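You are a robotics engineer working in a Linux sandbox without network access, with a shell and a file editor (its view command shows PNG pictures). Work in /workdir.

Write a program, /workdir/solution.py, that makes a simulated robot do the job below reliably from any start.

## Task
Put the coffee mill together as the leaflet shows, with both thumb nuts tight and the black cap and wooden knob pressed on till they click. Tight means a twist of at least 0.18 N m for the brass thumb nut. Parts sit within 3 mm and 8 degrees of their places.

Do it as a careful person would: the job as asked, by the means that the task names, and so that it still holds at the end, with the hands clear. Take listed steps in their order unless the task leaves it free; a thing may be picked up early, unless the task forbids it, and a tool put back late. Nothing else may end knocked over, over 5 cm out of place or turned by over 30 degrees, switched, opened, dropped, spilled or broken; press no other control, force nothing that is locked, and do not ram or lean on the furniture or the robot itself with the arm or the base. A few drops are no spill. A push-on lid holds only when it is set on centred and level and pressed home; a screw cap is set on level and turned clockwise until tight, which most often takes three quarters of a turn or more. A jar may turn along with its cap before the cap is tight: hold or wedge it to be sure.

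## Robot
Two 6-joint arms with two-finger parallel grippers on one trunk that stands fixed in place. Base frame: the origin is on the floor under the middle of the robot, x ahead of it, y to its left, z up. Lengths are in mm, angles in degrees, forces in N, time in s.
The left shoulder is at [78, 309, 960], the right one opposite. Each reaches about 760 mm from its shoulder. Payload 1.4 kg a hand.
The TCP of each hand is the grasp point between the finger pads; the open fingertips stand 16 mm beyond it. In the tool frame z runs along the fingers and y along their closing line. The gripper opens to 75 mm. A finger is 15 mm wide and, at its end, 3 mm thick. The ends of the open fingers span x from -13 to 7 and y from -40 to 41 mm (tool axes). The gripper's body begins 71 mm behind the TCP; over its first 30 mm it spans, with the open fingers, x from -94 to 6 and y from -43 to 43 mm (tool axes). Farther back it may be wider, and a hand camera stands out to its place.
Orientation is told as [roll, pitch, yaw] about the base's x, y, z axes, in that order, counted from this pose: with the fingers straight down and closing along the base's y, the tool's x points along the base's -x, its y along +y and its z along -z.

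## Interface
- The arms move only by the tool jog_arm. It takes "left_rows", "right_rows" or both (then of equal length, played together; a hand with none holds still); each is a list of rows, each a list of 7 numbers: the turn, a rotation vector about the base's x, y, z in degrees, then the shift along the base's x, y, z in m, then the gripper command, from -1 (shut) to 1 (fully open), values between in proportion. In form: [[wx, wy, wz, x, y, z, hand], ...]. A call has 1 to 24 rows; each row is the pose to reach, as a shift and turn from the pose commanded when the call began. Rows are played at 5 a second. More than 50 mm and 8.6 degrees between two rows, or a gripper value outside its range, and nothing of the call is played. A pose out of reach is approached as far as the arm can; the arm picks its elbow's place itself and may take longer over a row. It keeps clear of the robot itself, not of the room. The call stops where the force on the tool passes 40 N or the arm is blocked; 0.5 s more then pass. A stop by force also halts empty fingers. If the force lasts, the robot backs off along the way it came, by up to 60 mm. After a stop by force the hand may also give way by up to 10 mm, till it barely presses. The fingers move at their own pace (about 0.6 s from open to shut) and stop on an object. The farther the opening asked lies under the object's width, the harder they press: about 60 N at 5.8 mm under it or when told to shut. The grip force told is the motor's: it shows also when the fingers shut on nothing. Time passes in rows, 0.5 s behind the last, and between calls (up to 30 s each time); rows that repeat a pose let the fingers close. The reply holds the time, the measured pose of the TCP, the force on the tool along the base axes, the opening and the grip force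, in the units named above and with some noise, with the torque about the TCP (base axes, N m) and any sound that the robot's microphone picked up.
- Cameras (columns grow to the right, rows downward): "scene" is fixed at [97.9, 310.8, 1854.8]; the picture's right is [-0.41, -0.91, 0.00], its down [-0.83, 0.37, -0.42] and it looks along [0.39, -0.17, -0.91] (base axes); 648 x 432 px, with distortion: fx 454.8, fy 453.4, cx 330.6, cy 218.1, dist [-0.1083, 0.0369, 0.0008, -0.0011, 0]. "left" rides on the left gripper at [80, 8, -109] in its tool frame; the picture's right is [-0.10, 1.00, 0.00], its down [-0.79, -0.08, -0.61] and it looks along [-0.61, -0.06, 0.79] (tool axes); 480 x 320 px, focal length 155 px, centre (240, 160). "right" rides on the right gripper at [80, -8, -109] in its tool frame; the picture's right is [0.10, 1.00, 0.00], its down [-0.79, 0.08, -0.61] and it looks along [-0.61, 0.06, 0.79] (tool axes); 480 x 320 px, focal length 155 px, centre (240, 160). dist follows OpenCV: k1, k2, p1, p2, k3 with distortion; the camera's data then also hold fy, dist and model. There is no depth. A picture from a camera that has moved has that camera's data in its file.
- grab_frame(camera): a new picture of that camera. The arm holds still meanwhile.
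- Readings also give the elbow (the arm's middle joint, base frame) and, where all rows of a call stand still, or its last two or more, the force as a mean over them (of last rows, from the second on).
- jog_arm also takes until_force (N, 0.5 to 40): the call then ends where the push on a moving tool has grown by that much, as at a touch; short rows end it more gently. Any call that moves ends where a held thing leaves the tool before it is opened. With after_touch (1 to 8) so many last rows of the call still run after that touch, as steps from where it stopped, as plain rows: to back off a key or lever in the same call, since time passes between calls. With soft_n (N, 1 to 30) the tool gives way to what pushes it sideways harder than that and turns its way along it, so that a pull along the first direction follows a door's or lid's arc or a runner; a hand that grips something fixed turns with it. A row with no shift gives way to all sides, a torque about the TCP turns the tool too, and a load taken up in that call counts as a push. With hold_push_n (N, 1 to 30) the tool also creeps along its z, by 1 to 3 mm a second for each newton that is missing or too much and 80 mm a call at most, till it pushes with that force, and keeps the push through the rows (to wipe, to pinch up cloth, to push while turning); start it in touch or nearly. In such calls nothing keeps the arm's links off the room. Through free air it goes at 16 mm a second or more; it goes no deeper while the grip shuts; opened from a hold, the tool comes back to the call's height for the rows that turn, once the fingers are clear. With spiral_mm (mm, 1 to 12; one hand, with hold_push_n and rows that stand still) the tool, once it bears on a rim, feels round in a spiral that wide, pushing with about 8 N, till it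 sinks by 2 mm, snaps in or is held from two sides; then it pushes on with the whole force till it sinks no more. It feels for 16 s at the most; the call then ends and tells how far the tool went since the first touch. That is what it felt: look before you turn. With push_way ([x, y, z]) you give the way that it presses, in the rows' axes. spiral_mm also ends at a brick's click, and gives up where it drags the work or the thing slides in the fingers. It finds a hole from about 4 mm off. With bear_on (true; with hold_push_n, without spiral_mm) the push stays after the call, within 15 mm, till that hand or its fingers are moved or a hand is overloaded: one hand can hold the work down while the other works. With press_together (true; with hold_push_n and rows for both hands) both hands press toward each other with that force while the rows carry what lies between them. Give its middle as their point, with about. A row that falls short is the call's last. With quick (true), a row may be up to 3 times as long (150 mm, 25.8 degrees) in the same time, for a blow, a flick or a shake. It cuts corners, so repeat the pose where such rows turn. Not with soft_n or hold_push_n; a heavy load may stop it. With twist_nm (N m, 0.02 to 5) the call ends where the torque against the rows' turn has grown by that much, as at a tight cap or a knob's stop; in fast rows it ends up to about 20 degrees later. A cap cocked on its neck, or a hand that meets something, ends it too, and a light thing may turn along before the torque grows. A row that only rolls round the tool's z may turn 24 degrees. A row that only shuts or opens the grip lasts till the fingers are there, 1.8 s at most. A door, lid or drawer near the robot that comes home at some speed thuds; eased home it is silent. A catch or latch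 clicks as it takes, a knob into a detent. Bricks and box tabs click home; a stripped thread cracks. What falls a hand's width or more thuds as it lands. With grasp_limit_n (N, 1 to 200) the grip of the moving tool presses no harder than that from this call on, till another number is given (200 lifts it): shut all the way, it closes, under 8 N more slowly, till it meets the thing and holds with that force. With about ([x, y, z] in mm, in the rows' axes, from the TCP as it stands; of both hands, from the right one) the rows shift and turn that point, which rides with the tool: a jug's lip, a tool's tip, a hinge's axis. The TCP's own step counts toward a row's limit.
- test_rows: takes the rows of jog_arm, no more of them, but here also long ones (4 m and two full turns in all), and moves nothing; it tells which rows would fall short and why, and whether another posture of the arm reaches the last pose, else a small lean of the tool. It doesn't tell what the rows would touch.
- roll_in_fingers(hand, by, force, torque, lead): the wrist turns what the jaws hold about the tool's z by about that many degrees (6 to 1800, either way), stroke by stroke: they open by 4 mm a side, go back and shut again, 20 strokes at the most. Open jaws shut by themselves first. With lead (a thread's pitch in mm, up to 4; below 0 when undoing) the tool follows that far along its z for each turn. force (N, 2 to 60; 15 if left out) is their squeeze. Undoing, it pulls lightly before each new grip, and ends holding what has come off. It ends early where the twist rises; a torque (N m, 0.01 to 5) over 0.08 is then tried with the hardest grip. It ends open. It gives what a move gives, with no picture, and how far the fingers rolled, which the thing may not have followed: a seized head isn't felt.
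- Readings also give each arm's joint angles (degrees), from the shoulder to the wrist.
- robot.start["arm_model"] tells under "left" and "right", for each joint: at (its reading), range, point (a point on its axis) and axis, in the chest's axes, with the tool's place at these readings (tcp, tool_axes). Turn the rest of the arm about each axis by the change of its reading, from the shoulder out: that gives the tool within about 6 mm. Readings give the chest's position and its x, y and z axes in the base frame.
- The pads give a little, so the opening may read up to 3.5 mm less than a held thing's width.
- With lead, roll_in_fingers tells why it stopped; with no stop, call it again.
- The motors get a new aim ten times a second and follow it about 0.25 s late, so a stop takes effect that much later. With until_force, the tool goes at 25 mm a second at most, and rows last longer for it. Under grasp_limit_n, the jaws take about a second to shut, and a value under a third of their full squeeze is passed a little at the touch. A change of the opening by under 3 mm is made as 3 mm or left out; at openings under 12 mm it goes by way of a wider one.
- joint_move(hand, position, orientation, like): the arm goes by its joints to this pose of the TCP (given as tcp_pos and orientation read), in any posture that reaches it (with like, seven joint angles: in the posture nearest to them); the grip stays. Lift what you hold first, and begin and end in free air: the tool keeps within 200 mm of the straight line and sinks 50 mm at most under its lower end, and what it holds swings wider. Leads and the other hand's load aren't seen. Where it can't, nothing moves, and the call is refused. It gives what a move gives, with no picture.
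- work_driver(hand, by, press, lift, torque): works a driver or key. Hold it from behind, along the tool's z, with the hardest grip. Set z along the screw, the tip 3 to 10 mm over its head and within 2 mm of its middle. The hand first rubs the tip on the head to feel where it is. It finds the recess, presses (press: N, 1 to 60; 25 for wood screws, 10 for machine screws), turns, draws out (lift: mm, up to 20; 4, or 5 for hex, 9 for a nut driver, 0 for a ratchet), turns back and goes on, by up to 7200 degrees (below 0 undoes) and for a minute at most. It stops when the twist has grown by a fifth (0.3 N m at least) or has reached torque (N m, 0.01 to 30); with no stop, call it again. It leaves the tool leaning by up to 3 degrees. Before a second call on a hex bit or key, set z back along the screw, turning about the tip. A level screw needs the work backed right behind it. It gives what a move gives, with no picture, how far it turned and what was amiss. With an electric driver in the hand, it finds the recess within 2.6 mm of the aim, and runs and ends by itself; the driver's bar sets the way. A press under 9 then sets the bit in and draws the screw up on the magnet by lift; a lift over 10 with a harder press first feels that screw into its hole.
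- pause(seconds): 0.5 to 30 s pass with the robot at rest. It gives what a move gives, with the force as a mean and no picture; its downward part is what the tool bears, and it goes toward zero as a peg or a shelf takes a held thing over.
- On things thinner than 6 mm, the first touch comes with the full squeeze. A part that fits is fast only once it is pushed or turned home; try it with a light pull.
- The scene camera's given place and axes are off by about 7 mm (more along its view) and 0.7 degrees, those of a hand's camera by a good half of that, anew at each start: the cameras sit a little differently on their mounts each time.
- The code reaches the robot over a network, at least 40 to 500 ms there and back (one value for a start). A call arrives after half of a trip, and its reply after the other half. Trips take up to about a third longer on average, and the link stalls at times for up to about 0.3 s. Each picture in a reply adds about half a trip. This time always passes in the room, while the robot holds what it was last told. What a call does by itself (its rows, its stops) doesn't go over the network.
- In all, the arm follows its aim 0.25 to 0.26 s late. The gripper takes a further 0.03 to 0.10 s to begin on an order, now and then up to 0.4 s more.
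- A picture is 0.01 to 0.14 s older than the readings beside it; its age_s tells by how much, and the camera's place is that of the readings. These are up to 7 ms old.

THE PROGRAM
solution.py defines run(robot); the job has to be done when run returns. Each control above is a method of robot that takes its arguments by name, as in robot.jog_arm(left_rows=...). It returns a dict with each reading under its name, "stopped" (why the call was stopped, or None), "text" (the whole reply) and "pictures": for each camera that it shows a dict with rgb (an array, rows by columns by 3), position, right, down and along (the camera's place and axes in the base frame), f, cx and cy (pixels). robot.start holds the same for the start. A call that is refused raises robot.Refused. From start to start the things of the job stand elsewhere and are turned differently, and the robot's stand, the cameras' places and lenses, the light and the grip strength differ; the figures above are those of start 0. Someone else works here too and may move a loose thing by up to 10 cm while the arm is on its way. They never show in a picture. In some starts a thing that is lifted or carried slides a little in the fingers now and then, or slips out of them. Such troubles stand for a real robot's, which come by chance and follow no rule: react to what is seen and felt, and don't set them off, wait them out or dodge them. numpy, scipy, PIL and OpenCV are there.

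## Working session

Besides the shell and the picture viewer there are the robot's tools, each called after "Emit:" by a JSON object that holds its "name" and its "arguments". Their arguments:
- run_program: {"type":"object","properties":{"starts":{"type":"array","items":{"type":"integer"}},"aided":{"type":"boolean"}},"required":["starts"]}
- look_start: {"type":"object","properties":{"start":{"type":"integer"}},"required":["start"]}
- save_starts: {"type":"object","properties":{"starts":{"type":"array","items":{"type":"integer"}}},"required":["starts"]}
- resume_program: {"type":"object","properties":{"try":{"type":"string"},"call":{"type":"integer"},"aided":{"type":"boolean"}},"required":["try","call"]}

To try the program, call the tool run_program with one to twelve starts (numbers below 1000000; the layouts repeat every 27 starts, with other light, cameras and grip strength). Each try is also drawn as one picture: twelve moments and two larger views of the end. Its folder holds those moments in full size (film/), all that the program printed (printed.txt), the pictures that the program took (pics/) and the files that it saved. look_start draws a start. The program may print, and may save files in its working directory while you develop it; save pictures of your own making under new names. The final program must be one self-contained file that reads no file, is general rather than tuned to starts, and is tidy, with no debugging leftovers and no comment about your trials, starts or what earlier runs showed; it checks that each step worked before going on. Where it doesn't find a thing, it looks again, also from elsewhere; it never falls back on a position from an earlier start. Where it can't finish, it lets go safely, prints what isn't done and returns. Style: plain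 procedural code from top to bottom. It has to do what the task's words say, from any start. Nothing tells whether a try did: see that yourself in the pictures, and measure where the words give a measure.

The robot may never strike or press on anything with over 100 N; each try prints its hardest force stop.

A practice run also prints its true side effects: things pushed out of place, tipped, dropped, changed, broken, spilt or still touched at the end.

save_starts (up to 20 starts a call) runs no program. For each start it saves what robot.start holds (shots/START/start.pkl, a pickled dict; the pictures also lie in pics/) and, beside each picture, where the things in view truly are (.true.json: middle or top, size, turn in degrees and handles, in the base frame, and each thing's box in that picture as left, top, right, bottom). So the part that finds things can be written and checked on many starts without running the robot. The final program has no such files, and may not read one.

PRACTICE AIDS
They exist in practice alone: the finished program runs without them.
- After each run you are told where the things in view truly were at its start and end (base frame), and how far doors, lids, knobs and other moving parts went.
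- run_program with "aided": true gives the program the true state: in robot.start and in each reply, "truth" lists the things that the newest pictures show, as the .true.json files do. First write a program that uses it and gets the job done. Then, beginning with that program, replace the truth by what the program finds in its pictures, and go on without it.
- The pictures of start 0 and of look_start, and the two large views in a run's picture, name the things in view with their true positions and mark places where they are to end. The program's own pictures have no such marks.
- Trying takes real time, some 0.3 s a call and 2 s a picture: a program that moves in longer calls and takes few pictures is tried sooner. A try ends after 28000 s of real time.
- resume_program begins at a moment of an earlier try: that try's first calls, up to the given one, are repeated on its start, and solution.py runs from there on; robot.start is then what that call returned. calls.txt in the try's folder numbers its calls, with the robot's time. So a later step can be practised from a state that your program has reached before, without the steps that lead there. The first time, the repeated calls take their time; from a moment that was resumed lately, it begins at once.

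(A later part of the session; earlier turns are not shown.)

```bash
cd /workdir && cat src/b_*.py src/c_*.py
```

```text
# ---------------------------------------------------------------- shapes of the things

def line(a, b, step=2.0):
    """Edge samples: rows of a point and the piece of edge that it stands for."""
    a, b = np.asarray(a, float), np.asarray(b, float)
    n = max(1, round(np.linalg.norm(b - a) / step))
    return np.c_[a + np.outer((np.arange(n) + 0.5) / n, b - a), np.tile((b - a) / n, (n, 1))]


def polygon(corners, step=2.0):
    return np.vstack([line(a, b, step) for a, b in zip(corners, [*corners[1:], corners[0]])])


def circle(radius, centre, R=np.eye(3), step=2.0):
    n = int(2 * np.pi * radius / step) + 6
    spokes = R @ about(2, np.arange(n) * 360 / n)
    return np.c_[centre + radius * spokes[:, :, 0], spokes[:, :, 1] * 2 * np.pi * radius / n]


def hexagon(flats, z):
    return polygon(about(2, np.arange(6) * 60.0) @ [flats / 3 ** 0.5, 0, z], 1.2)


def shape(turned=(), boxes=(), marks=(), step=2.0):
    """A thing made of turned profiles (x, y, [(radius, z), ...]), boxes and lines on its faces."""
    edges, cones = list(marks), []
    for x, y, profile in turned:
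        profile = np.array(profile, float)
        way = unit(np.diff(profile, axis=0))
        sharp = np.r_[True, (way[1:] * way[:-1]).sum(1) < 0.8, True]
        cones += [[x, y, *a, *b] for a, b in zip(profile, profile[1:])]
        edges += [circle(r, [x, y, z], step=step) for r, z in profile[sharp] if r > 0]
    for x0, x1, y0, y1, z0, z1 in boxes:
        corners = [(x0, y0), (x1, y0), (x1, y1), (x0, y1)]
        edges += [polygon([(*c, z) for c in corners], step) for z in (z0, z1)]
        edges += [line((*c, z0), (*c, z1), step) for c in corners]
    edges, cones = np.vstack(edges), np.reshape(cones, (-1, 6))
    middle = (edges[:, :3].min(0) + edges[:, :3].max(0)) / 2
    return Record(edges=edges, cones=cones, walls=cones[cones[:, 5] > cones[:, 3] + 1.5],
                  boxes=np.reshape(boxes, (-1, 3, 2)).astype(float), middle=middle,
                  radius=np.linalg.norm(edges[:, :3] - middle, axis=1).max())


BODY_TOP, STUD_Y, STUD_TOP, CRANK_ARM = 77.0, 74.0, 102.5, 95.0
SHAPES = {
    "body": shape(
        [(0, y, [(2.7, BODY_TOP), (2.7, STUD_TOP), (0, STUD_TOP)]) for y in (STUD_Y, -STUD_Y)],
        [(-55.8, 55.8, -114.9, 114.9, 0, 8.2), (-48.8, 48.8, -93.8, 93.8, 53.5, BODY_TOP),
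         (-44.6, 44.6, 29.3, 89.7, 8.2, 53.5), (-44.6, 44.6, -89.7, -29.3, 8.2, 53.5)],
        [circle(25.6, [0, 0, BODY_TOP]),
         polygon([(-45, -37, 21.6), (-45, -83.3, 21.6), (-45, -83.3, 42.1), (-45, -37, 42.1)], 3)]
        + [circle(5.2, [x, y, 9.7]) for x, y in product((-42.9, 42.9), (-103.8, 103.8))], step=3),
    "table": shape([], [(-250, 150, -600, 600, -0.5, 0)], step=12),
    "leaflet": shape([], [(0, 1, -210, 210, 0, 307)], step=6),
    "drawer": shape(
        [], [(-39.5, 39.5, -27.4, 27.4, 0, 39.7), (-46.6, -40, -27.7, 27.7, 0, 41.5)],
        [polygon([(x, y, 39.7) for x, y in ((-36.2, -24.2), (36.2, -24.2), (36.2, 24.2), (-36.2, 24.2))])]
        + [circle(8.5, [x, 0, 22], about(1, 90)) for x in (-57.7, -64.7)]),
    "ring": shape([(0, 0, [(24.9, 0), (24.9, 17.3), (20.8, 17.3), (18.4, 9)])]),
    "spindle": shape([(0, 0, [(0, 0), (16.5, 0), (8.4, 21), (5.7, 21), (5.7, 79.5), (4.2, 79.5),
                              (4.2, 118), (3.4, 118), (3.4, 130.7), (0, 130.7)])]),
    "hopper": shape(
        [(0, 0, [(22.4, 4), (39.9, 35.5), (39.9, 45.5), (36.7, 45.5), (36.7, 36), (19, 4)]),
         (0, 0, [(13.5, 26), (13.5, 36.7), (9.3, 36.7)])],
        [(-87.9, 87.9, -27.8, 27.8, 0, 4)],
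        [circle(3.8, [x, 0, 4]) for x in (STUD_Y, -STUD_Y)]
        + [line([14 * s, y, 36.7], [34 * s, y, 36.7]) for s, y in product((1, -1), (3.9, -3.9))]),
    "nut": shape([(0, 0, [(0, 0), (8.8, 0), (8.8, 5.7), (14.7, 5.7), (14.7, 17.6), (0, 17.6)])],
                 marks=[circle(3, [0, 0, 17.6])]),
    "bush": shape([(0, 0, [(0, 0), (8.9, 0), (8.9, 12), (13.2, 12), (13.2, 17.7), (0, 17.7)])],
                  marks=[circle(6.3, [0, 0, 17.7])]),
    "lid": shape([(0, 0, [(0, 0), (35, 0), (35, 5), (39.8, 5), (39.8, 8), (14.8, 8.4), (14.8, 22.5), (0, 22.5)])],
                 marks=[circle(7.1, [0, 0, 22.5])]),
    "dial": shape([(0, 0, [(0, 0), (23.7, 0), (23.7, 8.1), (11.9, 8.1), (11.9, 17.5), (0, 17.5)])],
                  marks=[circle(4.5, [0, 0, 17.5])]),
    "crank": shape([(0, 0, [(0, 0), (12.8, 0), (12.8, 16.7), (0, 16.7)]),
                    (CRANK_ARM, 0, [(3.9, 5), (3.9, 28.8), (0, 29.3)])],
                   [(10, 103.5, -7.8, 7.8, 0, 5)], [circle(4.6, [0, 0, 16.7])]),
    "cap": shape([(0, 0, [(0, 0), (12.8, 0), (12.8, 15), (10.8, 19), (0, 19)])]),
    "knob": shape([(0, 0, [(0, 0), (13.9, 0.4), (13.9, 35.4), (11.6, 39.1), (0, 39.1)])],
                  marks=[circle(4.2, [0, 0, 0])]),
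}


def thing(name, kind, T, state="loose"):
    """state is one of fixed, loose, held and fitted."""
    return Record(name=name, kind=kind, shape=SHAPES[kind], T=T, state=state)


def outline(form, eye):
    """Edge samples of a shape together with its silhouette as seen from eye."""
    edges = [form.edges]
    for x, y, r0, z0, r1, z1 in form.walls:
        cosine = (r0 + (r1 - r0) * (eye[2] - z0) / (z1 - z0)) / (np.hypot(eye[0] - x, eye[1] - y) + 1e-9)
        if abs(cosine) < 1:
            for a in np.arctan2(eye[1] - y, eye[0] - x) + np.array([1, -1]) * np.arccos(cosine):
                edges.append(line(*[[x + r * np.cos(a), y + r * np.sin(a), z] for r, z in ((r0, z0), (r1, z1))]))
    return np.vstack(edges)


def hidden_by(item, points, eye):
    """Which points have the item between themselves and the eye."""
    to_item, form = inverse(item.T), item.shape
    P = apply(to_item, points)
    D = apply(to_item, eye) - P
    far = np.linalg.norm(D, axis=1, keepdims=True)
    D = D / far + 1e-9
    near = np.linalg.norm(np.cross(form.middle - P, D), axis=1) < form.radius + 1
    if not near.any():
        return near
    P, D, far = P[near], D[near], far[near]
    hit = np.zeros(len(P), bool)
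    for box in form.boxes:
        t = (box - P[:, :, None]) / D[:, :, None]
        enter, leave = t.min(2).max(1), t.max(2).min(1)
        hit |= (leave > enter + 0.2) & (leave > 1) & (enter < far[:, 0])
    x, y, r0, z0, r1, z1 = form.cones.T
    height = np.where(z1 == z0, 1e-3, z1 - z0)
    px, py, pz, slope = P[:, :1] - x, P[:, 1:2] - y, P[:, 2:] - z0, (r1 - r0) / height
    r, dr = r0 + slope * pz, slope * D[:, 2:]
    a, b = D[:, :1] ** 2 + D[:, 1:2] ** 2 - dr ** 2, px * D[:, :1] + py * D[:, 1:2] - r * dr
    root = b * b - a * (px ** 2 + py ** 2 - r ** 2)
    for sign in (1, -1):
        t = (sign * np.sqrt(np.abs(root)) - b) / a
        along = (pz + t * D[:, 2:]) / height
        hit |= ((root > 0) & (t > 1) & (t < far) & (along >= 0) & (along <= 1)).any(1)
    near[near] = hit
    return near


def distance_to(item, points):
    """Distance of points (..., 3) from an item, whose hollows count as filled."""
    to_item, form = inverse(item.T), item.shape
    local = points @ to_item[:3, :3].T + to_item[:3, 3]
    distance = np.linalg.norm(local - form.middle, axis=-1) - form.radius
    near = distance < 70
    P = local[near]
    beyond = [np.maximum(box[:, 0] - P, P - box[:, 1]) for box in form.boxes]
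    beyond += [np.c_[np.hypot(P[:, 0] - x, P[:, 1] - y) - np.interp(P[:, 2], (z0, z1), (r0, r1)),
                     np.maximum(z0 - P[:, 2], P[:, 2] - z1)] for x, y, r0, z0, r1, z1 in form.walls]
    distance[near] = np.min([np.linalg.norm(np.maximum(b, 0), axis=1) + np.minimum(b.max(1), 0) for b in beyond], 0)
    return distance


# ---------------------------------------------------------------- keeping clear

# Balls (x, y, z, radius) in the tool frame that cover one finger and the rest of the hand.
FINGER_BALLS = np.array([
    (5.5, 1.2, 13.5, 2), (-1, 1.2, 13.5, 2), (5, 2, 6, 2.5), (-8, 2, 6, 2.5), (-1, 2, 4, 2.5),
    (4.5, 2.5, -2, 3), (-14, 2.5, -2, 3), (-5, 3, -5, 3), (4, 3.5, -12, 4), (-20, 3.5, -12, 4),
    (-8, 4, -16, 5), (2, 6, -24, 6), (-26, 5, -24, 6), (0, 9, -37, 9), (-17, 8, -33, 9), (-35, 7, -38, 9),
    (-3, 13, -57, 14), (-26, 12, -54, 14), (-50, 10, -54, 12), (-70, 10, -62, 11), (-86, 10, -66, 10)])
HAND_BALLS = np.array(
    [(x, y, -83, 17) for x, y in product((-8, -32, -56, -80), (-29, 0, 29))]
    + [(-44, 0, z, 34) for z in (-110, -140, -175)]
    + [(-80, 0, -110, 20), (10, 0, -128, 9), (35, 0, -126, 9), (60, 0, -124, 9)])
PAD = np.array([1.5, 0.0, 6.0])
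CAMERA_BALL = {"left": (88, 9, -122, 14), "right": (88, -9, -122, 14)}


def block(T, *box):
    return Record(shape=shape(boxes=[box], step=20), T=T)


def balls(hand, T, opening, load=None):
    """Centres and radii of balls round the forearm, the hand and its load (part, pose in the tool)."""
    finger = FINGER_BALLS + [0, opening / 2, 0, 0]
    finger[:, 3] -= np.clip(7 + finger[:, 2] / 5, 0, 9)  # The fingertips may come closer to things than the rest.
    local = np.vstack([finger, finger * [1, -1, 1, 1], HAND_BALLS, CAMERA_BALL[hand]])
    if load:
        points = apply(load[1], outline(load[0].shape, np.array([1e3, 0, 0]))[::5, :3])
        local = np.vstack([local, np.c_[points, np.zeros(len(points))]])
    q = joints(hand, T)
    elbow, pitch_joint, wrist = np.moveaxis(link_ends(hand, q), -2, 0)
    motor = wrist + 62 * (about(2, q[..., 0]) @ about(1, q[..., 1:4].sum(-1) - 180))[..., 0]
    links = np.stack([motor] + [pitch_joint + k * (elbow - pitch_joint) for k in (0, 0.2, 0.4, 0.7)], -2)
    return np.concatenate([apply(T, local[:, :3]), links], -2), np.r_[local[:, 3], [42] * 5]


def clearance(hand, T, opening, load=None, ignore=(), other_arm=True):
    """Least distance between the arm at poses T and everything known in the room."""
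    centres, radii = balls(hand, T, opening, load)
    gaps = [distance_to(item, centres) - (6 if item.kind == "leaflet" else 0) for item in world.things.values()
            if item.state != "held" and item.name not in ignore]
    gaps += [distance_to(item, centres) for item in world.room.values()]
    gap = (np.min(gaps + [centres[..., 2] - TABLE], 0) - radii).min(-1)
    if other_arm:
        other = world.arm[OTHER[hand]]
        for centre, radius in zip(*balls(OTHER[hand], tool(OTHER[hand]), other.opening)):
            gap = np.minimum(gap, (np.linalg.norm(centres - centre, axis=-1) - radii).min(-1) - radius - 15)
        if other.load:
            gap = np.minimum(gap, (distance_to(other.load[0], centres) - radii).min(-1) - 10)
    return gap


# ---------------------------------------------------------------- moving

# How far each joint trails its command, going down and going up; refined while the arm moves.
JOINT_LAG = np.array([[-0.3, -1.4, -1.0, -0.55, -0.65, -0.6], [0.3, 1.3, 0.5, 0.6, 0.65, 0.6]])

# A pulse moves a joint by the gain times what it has beyond the floor, give or take the scatter.
PULSE_FLOOR = np.array([0.35, 1.75, 1.15, 1.1, 0.65, 0.7])
PULSE_GAIN = np.array([0.25, 0.6, 0.5, 0.4, 0.3, 0.3])
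PULSE_SCATTER = np.array([0.05, 0.07, 0.07, 0.07, 0.07, 0.1])


def take_readings(reply):
    world.reply = reply
    for hand, arm in world.arm.items():
        q = read_joints(reply, hand)
        arm.slack = np.clip(arm.slack + (q - arm.q) / 0.2, -1, 1)
        arm.q, arm.width = q, reply[hand + "_gripper_width"]
        if arm.load:
            arm.load[0].T = tool(hand) @ arm.load[1]


def hold_still(hand):
    """Command the pose that the arm is at, so that the commanded pose is known again."""
    position, orientation = (world.reply[hand + key] for key in ("_tcp_pos", "_orientation"))
    world.arm[hand].command = world.arm[hand].q
    take_readings(world.robot.joint_move(hand=hand, position=position, orientation=orientation))


def play(hand, commands, **options):
    """Send joint commands as rows, splitting steps that are too long for one row."""
    arm = world.arm[hand]
    steps = [arm.command]
    for q in commands:
        step = difference(forward(hand, q), forward(hand, steps[-1]))
        pieces = int(max(np.linalg.norm(step[:3]) / 8, np.linalg.norm(step[3:]) / 46)) + 1
        steps += list(np.linspace(steps[-1], q, pieces + 1)[1:])
    for first in range(1, len(steps), 24):
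        batch, origin = steps[first:first + 24], forward(hand, arm.command)
        rows = [[*(difference(forward(hand, q), origin) / [1, 1, 1, 1e3, 1e3, 1e3]).tolist(),
                 float(np.clip(arm.opening / 37.5 - 1, -1, 1))] for q in batch]
        take_readings(world.robot.jog_arm(**{hand + "_rows": rows}, **options))
        arm.command = batch[-1]
        if world.reply["stopped"]:
            reason = world.reply["stopped"]
            hold_still(hand)
            raise Trouble(f"the {hand} arm was stopped: {reason}")


def set_fingers(hand, opening, force=200):
    arm = world.arm[hand]
    arm.opening = opening
    play(hand, [arm.command] * 3, grasp_limit_n=force)


def follow(hand, poses, rest=2):
    """Lead the tool through true poses, commanding each joint ahead by what friction holds back."""
    arm = world.arm[hand]
    wanted = motor_angles(hand, np.asarray(poses))
    way, commands = np.zeros(6), []
    for q, step in zip(wanted, np.diff(np.vstack([arm.q - BACKLASH * arm.slack, wanted]), axis=0)):
        way = np.clip(way + step / 0.25, -1, 1)
        commands.append(q + BACKLASH * way + np.abs(way) * np.where(way > 0, arm.lag[1], arm.lag[0]))
    play(hand, commands + commands[-1:] * rest)
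    lag = arm.command - arm.q
    for j in np.flatnonzero((np.abs(step) > 0.5) & (lag * way > 0)):
        arm.slack[j] = way[j]
        if rest and np.all(np.abs(lag) < 2.5 * np.abs(JOINT_LAG).max(0)):
            arm.lag[int(way[j] > 0), j] += 0.15 * (lag[j] - arm.lag[int(way[j] > 0), j])


def pulse(hand, change, point=PAD, turn_weight=0.7):
    """Turn and shift the tool a little about one of its points; short pulses avoid the joints' stick-slip."""
    arm, weights = world.arm[hand], np.repeat([turn_weight, 1], 3)
    J = weights[:, None] * jacobian(hand, arm.q, point) * grid(*[(0, 1)] * 6)[1:, None]
    steps = np.linalg.pinv(J, 1e-2) @ (weights * change)
    miss = (((J @ steps[..., None])[..., 0] - weights * change) ** 2).sum(1) + ((J * PULSE_SCATTER) ** 2).sum((1, 2))
    step = np.clip(steps[miss.argmin()], -1, 1).round(3)
    way, link = np.sign(step), arm.q - BACKLASH * arm.slack
    side = (way > 0).astype(int), np.arange(6)
    rest = np.where(way == 0, arm.q, link + 2 * BACKLASH * way) + arm.lag.mean(0)
    play(hand, [rest + way * arm.pulse[side] + np.tanh(2 * step) / 2 / PULSE_GAIN + step * np.abs(step) / 2, rest + np.clip(step, -0.3, 0.3)])
    made = arm.q - BACKLASH * arm.slack - link
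    PULSES.append((hand, step, made, arm.pulse[side], arm.q))
    arm.pulse[side] += np.clip(0.4 * way * (step - made) / PULSE_GAIN, -0.25, 0.15) + 0.1 * (way * made < 0.02 * way ** 2)
    arm.pulse = np.clip(arm.pulse, 0.5 * PULSE_FLOOR, 1.6 * PULSE_FLOOR)


def settle(hand, T, tolerance=0.8):
    """Bring the pads to rest at T."""
    for _ in range(8):
        miss = difference(T @ shift(PAD), tool(hand) @ shift(PAD))
        if np.abs(miss).max() < tolerance:
            break
        pulse(hand, miss)


def straight(start, end, step=30.0):
    change = difference(end, start)
    n = int(max(np.linalg.norm(change[:3]) / 7, np.linalg.norm(change[3:]) / step)) + 1
    return nudged(start, np.outer(np.arange(1, n + 1) / n, change))


def swing(hand, start, end):
    """Poses from start to end on an arc about the shoulder."""
    frames = [pose(about(2, heading(T[:3, 3] - SHOULDER[hand])), SHOULDER[hand]) for T in (start, end)]
    a, b = inverse(frames[0]) @ start, inverse(frames[1]) @ end
    roll = [joints(hand, T)[5] for T in (start, end)]
    a, b = a @ pose(about(2, roll[0])), b @ pose(about(2, roll[1]))
    change, sweep = difference(b, a), difference(frames[1], frames[0])
    n = int(max(np.linalg.norm(change[:3]) / 6, np.linalg.norm(change[3:]) / 30, abs(sweep[2]) / 3.5,
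                abs(roll[1] - roll[0]) / 7)) + 1
    k = np.arange(1, n + 1) / n
    spin = pose(about(2, -roll[0] - k * (roll[1] - roll[0])))
    return nudged(frames[0], np.outer(k, sweep)) @ nudged(a, np.outer(k, change)) @ spin


def route(hand, end):
    """The lowest path to end that stays in reach and clear of everything, or None."""
    arm, start = world.arm[hand], tool(hand)
    opening = max(arm.opening, arm.width)
    ends = np.array([start, end])
    at_ends = clearance(hand, ends, opening, arm.load)
    least_room = min(0, joint_room(hand, ends).min()) - 1
    for inward, height in product((0, 50, 110, 180), (0, 820, 860, 900, 940, 980, 1020, 1060)):
        vias = []
        for T in ends:
            out = (T[:3, 3] - SHOULDER[hand]) * [1, 1, 0]
            back = np.clip(np.linalg.norm(out) - 280, 0, inward)
            vias.append(shift(max(height - T[2, 3], 0) * UP - back * unit(out)) @ T)
        path = np.concatenate([straight(start, vias[0]), swing(hand, *vias), straight(vias[1], end)])
        if joint_room(hand, path).min() < least_room:
            continue
        from_ends = np.linalg.norm(path[:, None, :3, 3] - ends[:, :3, 3], axis=2)
        needed = np.minimum((at_ends - 2 + 0.12 * from_ends).min(1), 22)
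        if np.all(clearance(hand, path, opening, arm.load) > needed):
            return path
    return None


def travel(hand, *ends):
    """Go to the first of the poses to which there is a clear way."""
    for end in ends:
        path = route(hand, end)
        if path is not None:
            return follow(hand, path, rest=3)
    raise Trouble(f"the {hand} arm has no clear way")


def park(hand):
    azimuth = 25 if hand == "left" else -25
    travel(hand, pose(pointing(azimuth, 10), SHOULDER[hand] + about(2, azimuth) @ [250, 0, 30]))
```

```bash
cd /workdir && cat src/d_*.py src/e_*.py
```

```text
# ---------------------------------------------------------------- pictures

# Corners of one finger in the tool frame: its outer edge, the far edge of its pad, and its root.
FINGER_OUTER = np.array([(7.5, 1.9, 14.4), (7.4, 7.2, -13.4), (8.2, 21.9, -50.4)])
FINGER_INNER = np.array([(-2, 0, 15.1), (-15.6, 0, 0.3), (-40.4, 0, -38.4)])
FINGER_ROOT = np.array([(7.5, 0, -65), (8.5, 26, -65), (-88, 0, -65), (-88, 16, -65)])
TONES = np.array([[0.3, 0.6, 0.1], [1.2, -1.2, 0], [0.4, 0.4, -0.8]], np.float32).T
EDGE_STEP = 0.08
SIZE_DOUBT = 0.04  # Rounded, mirroring edges make a part's size in a picture a poor guide to its distance.


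def project(view, points):
    local = (points - view.T[:3, 3]) @ view.T[:3, :3]
    return view.f * local[..., :2] / np.maximum(local[..., 2:], 1e-3) + view.centre


def sample(image, pixels):
    flat = np.clip(pixels, -9, 9999).reshape(-1, 2).astype(np.float32)
    padded = np.vstack([flat, np.zeros((1000 - len(flat) % 1000, 2), np.float32)])
    values = cv2.remap(image, padded.reshape(-1, 1000, 2), None, cv2.INTER_LINEAR, borderMode=cv2.BORDER_REPLICATE)
    return values.reshape(len(padded), -1)[:len(flat)].reshape(pixels.shape[:-1] + image.shape[2:])


def camera_mount(hand, cal):
    """The camera's pose in the tool frame; calibration turns it about the fingertips."""
    return pose(turn(cal[15:18])) @ world.arm[hand].mount


def mask_hands(view):
    """Mark the pixels that show either hand, and the picture's border."""
    mask = np.zeros(view.tone.shape[:2], np.uint8)
    for hand, arm in world.arm.items():
        own = hand == view.hand
        T = view.T @ inverse(camera_mount(hand, arm.cal)) if own else tool(hand)
        tip = np.vstack([FINGER_OUTER[:2], FINGER_INNER[:2], (7.5, 0, 15.5), (7.5, 0, -13.4)])
        shaft = np.vstack([FINGER_OUTER[1:], FINGER_INNER[1:], FINGER_ROOT[:2], tip[-1]])
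        root = np.vstack([FINGER_OUTER[2], FINGER_INNER[2], FINGER_ROOT])
        hulls = [(h + [0, arm.width / 2, 0]) * [1, side, 1] for h in (tip, shaft, root) for side in (1, -1)]
        hulls += [grid((-94, 8), (-45, 45), (-63, -100)), grid((-74, -14), (-30, 30), (-100, -150))]
        for hull in hulls:
            corners = apply(T, hull)
            if ((corners - view.T[:3, 3]) @ view.T[:3, 2]).min() > 5:
                rim = cv2.convexHull(project(view, corners).round().astype(np.int32))
                cv2.fillConvexPoly(mask, rim, 1)
                cv2.polylines(mask, [rim], True, 1, 4 if own else 7)
    mask[:2] = mask[-2:] = mask[:, :2] = mask[:, -2:] = 1
    view.mask = mask.astype(np.float32)


def place_camera(view):
    cal = world.arm[view.hand].cal
    view.T = view.expected = true_pose(view.hand, cal, view.q, view.slack) @ camera_mount(view.hand, cal)


def camera_pose(picture):
    R = np.c_[picture["right"], picture["down"], picture["along"]]
    return pose(Rotation.from_matrix(R).as_matrix(), picture["position"])


def look(hand):
    """A hand camera's picture as log brightness, redness and yellowness, with its gradients."""
    arm, picture = world.arm[hand], world.robot.grab_frame(camera=hand)["pictures"][hand]
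    light = cv2.GaussianBlur(picture["rgb"].astype(np.float32), (0, 0), 0.5) + 25
    tone = np.log(light) @ TONES
    gx, gy = (cv2.Sobel(tone, cv2.CV_32F, dx, 1 - dx) / 5 for dx in (1, 0))
    view = Record(hand=hand, f=picture["f"], centre=np.array([picture["cx"], picture["cy"]]) - 0.5,
                  light=light, tone=tone, slopes=np.dstack([(gx * gx).sum(2), (gx * gy).sum(2), (gy * gy).sum(2)]),
                  q=joints(hand, camera_pose(picture) @ inverse(arm.told_mount)), slack=arm.slack.copy(), body=None)
    place_camera(view)
    mask_hands(view)
    return view


# ---------------------------------------------------------------- fitting outlines to pictures

def in_picture(view, edges):
    """Edge samples in base axes with their pixels, their normals there and their weights."""
    points = edges[:, :3]
    pixels = project(view, points)
    along = project(view, points + edges[:, 3:]) - pixels
    return Record(points=points, pixels=pixels, normals=unit(along)[:, ::-1] * [1, -1],
                  weights=np.minimum(np.linalg.norm(along, axis=1) / 3, 1))


def visible_edges(view, item, among=None, masked=True):
    """The item's edge samples that neither it, the other things nor the hands hide."""
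    eye = view.T[:3, 3]
    edges = outline(item.shape, apply(inverse(item.T), eye))
    edges = np.c_[apply(item.T, edges[:, :3]), edges[:, 3:] @ item.T[:3, :3].T]
    edges = edges[(edges[:, :3] - eye) @ view.T[:3, 2] > 15]
    if masked:
        edges = edges[sample(view.mask, project(view, edges[:, :3])) == 0]
    others = [t for t in (world.things.values() if among is None else among) if t.name != item.name]
    for other in [item] + others:
        edges = edges[~hidden_by(other, edges[:, :3], eye)]
    return in_picture(view, edges)


def match(view, pixels, normals, reach):
    """Offset along each normal to the likeliest edge within reach, and how clear that edge is."""
    s = np.arange(-reach - 1.5, reach + 1.6, 0.5)
    across, along = pixels[:, None] + s[:, None] * normals[:, None], (normals[:, ::-1] * [1, -1])[:, None]
    profile = sum(sample(view.light, across + k * along) for k in (-1, 0, 1))
    slope = np.linalg.norm((profile[:, 3:] - profile[:, :-3]) @ TONES, axis=2)
    contrast = ((np.log(profile[:, 4:-1] / profile[:, 1:-4]) @ TONES) ** 2).sum(2)
    before, peak, after = slope[:, :-2], slope[:, 1:-1], slope[:, 2:]
    offset = s[1:-4] + 0.75 + np.clip(0.25 * (before - after) / np.minimum(before - 2 * peak + after, -1e-6), -1, 1)
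    clear = np.where((peak >= before) & (peak > after), contrast / (contrast + EDGE_STEP ** 2), 0)
    best = np.arange(len(pixels)), np.argmax(clear / (1 + (2 * offset / reach) ** 2), 1)
    return offset[best], clear[best]


def edge_terms(view, edges, points, pivot, reach):
    """Normal equations for a nudge of the points about pivot, and the weight of matched edges."""
    offset, clear = match(view, project(view, points), edges.normals, reach)
    local = (points - view.T[:3, 3]) @ view.T[:3, :3]
    depth = -(edges.normals * local[:, :2]).sum(1) / local[:, 2]
    G = (np.c_[edges.normals, depth] * view.f / local[:, 2:]) @ view.T[:3, :3].T
    J = np.c_[np.radians(np.cross(points - pivot, G)), G]
    weights = edges.weights * clear / (1 + (4 * offset / reach) ** 2)
    weighted = J.T * weights / (reach / 3) ** 2
    return weighted @ J, weighted @ offset, weights.sum()


def firmness(turn_spread, shift_spread):
    return np.diag(np.r_[np.ones(3) / turn_spread, np.ones(3) / shift_spread] ** 2)


def lever(origin, T):
    """The matrix that turns a nudge of origin into the nudge of T that goes with it."""
    matrix = np.eye(6)
    matrix[3:, :3] = np.radians(np.cross(np.eye(3), T[:3, 3] - origin[:3, 3])).T
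    return matrix


def fit(views, item, prior, reaches=(4, 3, 3, 2, 2, 2), expected=None, among=None):
    """Move the item till its edges lie on the pictures'; prior is its firmness at the expected pose.

    Sets item.score, the share of its edges that were found, and item.seen, their number.
    """
    expected = item.T if expected is None else expected
    for k, reach in enumerate(reaches):
        if k % 3 == 0:
            start, seen = item.T, [(v, visible_edges(v, item, among)) for v in views]
        H, b, found = np.zeros((6, 6)), np.zeros(6), 0.0
        for view, edges in seen:
            terms = edge_terms(view, edges, apply(item.T @ inverse(start), edges.points), item.T[:3, 3], reach)
            ray = np.r_[0, 0, 0, item.T[:3, 3] - view.T[:3, 3]] * (0 if item.kind == "body" else SIZE_DOUBT)
            trust = inverse(np.eye(6) + terms[0] @ np.outer(ray, ray))
            H, b, found = H + trust @ terms[0], b + trust @ terms[1], found + terms[2]
        item.T = nudged(item.T, np.linalg.solve(H + prior, b - prior @ difference(item.T, expected)))
    item.seen, item.firm = sum(edges.weights.sum() for _, edges in seen), H
    item.score = found / (item.seen + 3)
    return item.score


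def edge_response(view, pixels, normals):
    xx, xy, yy = np.moveaxis(sample(view.slopes, pixels), -1, 0)
    across = xx * normals[:, 0] ** 2 + 2 * xy * normals[:, 0] * normals[:, 1] + yy * normals[:, 1] ** 2
    return np.maximum(3 * across - 2 * (xx + yy), 0) / (xx + yy + EDGE_STEP ** 2)


def sweep(views, item, shifts):
    """How well the item's edges meet the pictures' for each of many shifts."""
    found, total = np.zeros(len(shifts)), np.full(len(shifts), 5.0)
    for view in views:
        edges = visible_edges(view, item, among=(), masked=False)
        few = slice(None, None, len(edges.points) // 150 + 1)
        pixels = project(view, edges.points[few] + shifts[:, None])
        weights = (1 - sample(view.mask, pixels)) * edges.weights[few] * few.step
        found += (edge_response(view, pixels, edges.normals[few]) * weights).sum(1)
        total += 0.75 * weights.sum(1) + 0.25 * edges.weights.sum()
    return found / total


def search(views, item, prior, span, step, tries=3):
    """Fit the item from the best few places within span (x, y, z) of where it is expected."""
    expected = item.T
    shifts = grid(*[step * np.arange(-int(s / step), int(s / step) + 1) for s in span])
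    scores, results = sweep(views, item, shifts), []
    for _ in range(tries):
        best = shifts[np.argmax(scores)]
        scores[np.linalg.norm(shifts - best, axis=1) < 2.5 * step] = -1
        item.T = shift(best) @ expected
        fit(views, item, prior, expected=expected)
        results.append(dict(vars(item)))
    vars(item).update(max(results, key=lambda r: r["score"]))
    return item.score


def anchor(view):
    """Correct a view's camera pose by the body's edges."""
    body = world.things["body"]
    seen = Record(**vars(body))
    swung = lever(body.T, view.T)
    fit([view], seen, swung.T @ firmness(0.3, 1.5) @ swung, (6, 5, 4, 3, 2, 2))
    if seen.score > 0.25:
        view.T = body.T @ inverse(seen.T) @ view.T
    return view


# ---------------------------------------------------------------- calibration

def calibrate_mount(hand, views, widths):
    """Find where the camera sits on the hand from the outline of the fingers."""
    arm, seen = world.arm[hand], []
    for view, width in zip(views, widths):
        lines = [(c + [0, width / 2, 0]) * [1, s, 1] for c in (FINGER_OUTER, FINGER_INNER) for s in (1, -1)]
        camera = Record(**{**vars(view), "T": arm.told_mount})
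        seen.append((camera, in_picture(camera, np.vstack([line(a, b) for c in lines for a, b in zip(c, c[1:])]))))
    shifts = grid(*[np.arange(-12, 12.1, 1.5)] * 3)
    offset = shifts[np.argmax(sum(edge_response(v, project(v, e.points + shifts[:, None]), e.normals) @ e.weights
                                  for v, e in seen))]
    for reach in (3, 3, 2, 2, 2, 2):
        H, b, _ = map(sum, zip(*[edge_terms(v, e, e.points + offset, 0, reach) for v, e in seen]))
        offset = offset + np.linalg.solve(H[3:, 3:] + np.eye(3), b[3:])
    arm.mount = shift(-offset) @ arm.told_mount


def sight_body(view, guess, tries):
    """Find the body near a guess in a view whose camera pose is still unsure; sets view.body."""
    middle = apply(guess, SHAPES["body"].middle)
    ray = middle - view.T[:3, 3]
    side = unit(np.cross(ray, UP))
    shifts = grid(*[np.arange(-8, 9)] * 2) @ [side, unit(np.cross(ray, side))] * np.linalg.norm(ray) / 120
    guesses = []
    for spread in np.linspace(0, 1.3, tries):
        change = pose(turn(chance.normal(0, [2, 2, 5]) * spread), middle + ray * chance.normal(0, 0.07) * spread)
        seen = thing("body", "body", change @ shift(-middle) @ guess)
        scores = sweep([view], seen, shifts)
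        seen.T, seen.score = shift(shifts[np.argmax(scores)]) @ seen.T, scores.max()
        guesses.append(seen)
    seen = max(sorted(guesses, key=lambda g: -g.score)[:2 + tries // 10],
               key=lambda g: fit([view], g, firmness(5, 40), (4, 4, 3, 3, 3, 2, 2, 2, 2)))
    view.body = seen if seen.score > 0.38 and seen.seen > 150 else None


def calibrate_arms(views):
    """Fit both arms' error models and the body's place to the views in which the body was found."""
    n, terms = len(CAL_MEAN), {}
    for view in views:
        if view.body and view.body.score > 0.75 * np.median(
                [v.body.score for v in views if v.body and v.hand == view.hand]):
            swung = lever(view.body.T, view.T)
            spread = swung @ inverse(view.body.firm + 1e-3 * np.eye(6)) @ swung.T + inverse(firmness(0.12, 0.5))
            terms.setdefault(view.hand, []).append(
                (view.q, view.slack, inverse(view.body.T) @ view.T, np.linalg.cholesky(inverse(spread))))
    terms = {hand: [np.array(column) for column in zip(*rows)] for hand, rows in terms.items()}

    def unpack(x):
        cals = {hand: CAL_MEAN + CAL_SPREAD * x[k * n:(k + 1) * n] for k, hand in enumerate(HANDS)}
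        return cals, pose(about(2, x[-1]), [10 * x[-3], 10 * x[-2], TABLE])

    def residuals(x):
        (cals, T), misses = unpack(x), [x[:2 * n]]
        for hand, (q, slack, cameras, scale) in terms.items():
            miss = difference(T @ cameras, true_pose(hand, cals[hand], q, slack) @ camera_mount(hand, cals[hand]))
            misses.append(np.einsum("ni,nij->nj", miss, scale).ravel())
        return np.concatenate(misses)

    start = np.r_[np.zeros(2 * n), np.median([v.body.T[:2, 3] for v in views if v.body], 0) / 10, 0]
    cals, T = unpack(least_squares(residuals, start, loss="soft_l1", f_scale=2, max_nfev=25, ftol=1e-4).x)
    world.things["body"] = thing("body", "body", T, "fixed")
    for hand in HANDS:
        world.arm[hand].cal = cals[hand]
    for view in views:
        before = view.T
        place_camera(view)
        if view.body:
            view.body.T = view.T @ inverse(before) @ view.body.T


def start_up(robot):
    world.robot, world.things, world.arm = robot, {}, {}
    world.room = {"chest": block(np.eye(4), -200, 175, -470, 470, 780, 900)}
    for hand in HANDS:
        T = read_pose(robot.start, hand)
        mount = inverse(T) @ camera_pose(robot.start["pictures"][hand])
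        world.arm[hand] = Record(q=joints(hand, T), slack=np.zeros(6), cal=CAL_MEAN, lag=JOINT_LAG.copy(),
                                 pulse=np.tile(PULSE_FLOOR, (2, 1)), told_mount=mount, mount=mount,
                                 opening=75.0, load=None)
    take_readings(robot.start)
    for hand in HANDS:
        hold_still(hand)


# ---------------------------------------------------------------- survey

def first_views(hand):
    """Look out from close to the trunk; learn the camera's mount and the table's colour, and find the body."""
    arm, side, views, widths = world.arm[hand], 1 if hand == "left" else -1, [], []
    for azimuth, radius, tilt, arm.opening in ((20, 250, 18, 75), (-8, 250, 24, 30), (-30, 270, 32, 60)):
        place = SHOULDER[hand] + about(2, azimuth * side) @ [radius, 0, 35]
        travel(hand, pose(pointing(0.7 * azimuth * side, tilt), place))
        views.append(look(hand))
        widths.append(arm.width)
    park(hand)
    calibrate_mount(hand, views, widths)
    for view, arm.width in zip(views, widths):
        place_camera(view)
        mask_hands(view)
    pixels = project(views[1], grid(np.arange(330, 560, 12), np.arange(-300, 400, 12), [TABLE]))
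    arm.table_tone = np.median(sample(views[1].tone, pixels[sample(views[1].mask, pixels) == 0]), 0)
    inside = grid(np.linspace(-45, 45, 5), np.linspace(-90, 90, 11), np.linspace(5, 72, 4))
    places = grid(np.arange(300, 850, 8), np.arange(-250, 400, 8), [TABLE])
    for view in views:
        d = view.tone - arm.table_tone
        m = (d[..., 1] > 0.06) & (d[..., 1] < 0.33) & (d[..., 0] < 0.03) & (d[..., 2] < d[..., 1] - 0.08)
        cover = sample(np.where(view.mask > 0, np.float32(0.3), m), project(view, places[:, None] + inside)).mean(1)
        if cover.max() > 0.6:
            sight_body(view, shift(places[np.argmax(cover)]), 50)
    return views


def find_furniture(views):
    body = world.things["body"]
    world.table = thing("table", "table", body.T)
    search(views, world.table, firmness(np.array([0.01, 0.01, 1]), np.array([30, 30, 0.01])), (40, 60, 0), 4)
    world.room["wall"] = block(world.table.T, 145, 300, -900, 900, 0, 700)
    leaflets = [thing("leaflet", "leaflet", body.T @ pose(about(2, yaw) @ about(1, 15), [0, 360, 0]), "fixed")
                for yaw in range(-12, 13, 4)]
    prior = firmness(np.array([0.3, 0.3, 3]), np.array([200, 200, 1]))
    world.things["leaflet"] = max(leaflets, key=lambda item: search(views, item, prior, (130, 180, 0), 5, 1))


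def behind_leaflet(points):
    local = apply(inverse(world.things["leaflet"].T), points)
    return (local[:, 0] > 0) & (np.abs(local[:, 1]) < 210)


def high_poses(hand, n=900):
    """Random poses that keep well clear of everything."""
    azimuth, radius, height, tilt, side, roll = chance.uniform(
        (-65, 150, -45, -20, -25, -100), (65, 620, 50, 55, 25, 100), (n, 6)).T
    T = pose(pointing(azimuth, tilt) @ about(0, side) @ about(2, roll),
             SHOULDER[hand] + about(2, azimuth)[:, :, 0] * radius[:, None] + np.outer(height, UP))
    T = T[joint_room(hand, T) > 6]
    return T[clearance(hand, T, world.arm[hand].opening) > 35]


def sharpness(view, cameras, points):
    """How well each of the camera poses would show each point, from 0 to 1."""
    local = apply(inverse(cameras), points)
    free = sample(view.mask, project(Record(**{**vars(view), "T": np.eye(4)}), local)) == 0
    for k, camera in enumerate(cameras):
        free[k] &= ~hidden_by(world.things["body"], points, camera[:3, 3])
    return free * np.minimum(1, (220 / np.linalg.norm(local, axis=2)) ** 2)


def more_views(views, count, calibrating=False):
    """Add views of what has been seen least of the table and, for calibrating, of the body from new postures."""
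    body = world.things["body"]
    cells = apply(world.table.T, grid(np.arange(-235, 130, 25), np.arange(-575, 590, 25), [10]))
    cells = cells[~behind_leaflet(cells) & (distance_to(body, cells) > 15)]
    weights = np.where(distance_to(body, cells) < 80, 3, 1)
    corners = apply(body.T, grid((-60, 60), (-100, 0, 100), [BODY_TOP + 2]))
    world.room["unknown"] = block(world.table.T, -260, 145, -900, 900, 0, 140)
    for hand in HANDS:
        T, sample_view = high_poses(hand), look(hand)
        cameras = T @ camera_mount(hand, world.arm[hand].cal)
        shown = sharpness(sample_view, cameras, cells)
        body_shown = np.sqrt(sharpness(sample_view, cameras, corners)).mean(1)
        for _ in range(count):
            cover = sum(sharpness(v, v.T[None], cells)[0] for v in views)
            gain = (np.exp(-cover) - np.exp(-cover - shown)) @ weights
            if calibrating:
                postures = [sample_view.q] + [v.q for v in views if v.hand == hand]
                gain += 3 * body_shown ** 2 * np.linalg.norm(joints(hand, T)[:, None] - postures, axis=2).min(1) ** 0.5
            travel(hand, *T[np.argsort(-gain)])
            views.append(look(hand))
            if calibrating:
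                sight_body(views[-1], body.T, 12)
                calibrate_arms(views)
        park(hand)
    del world.room["unknown"]
```

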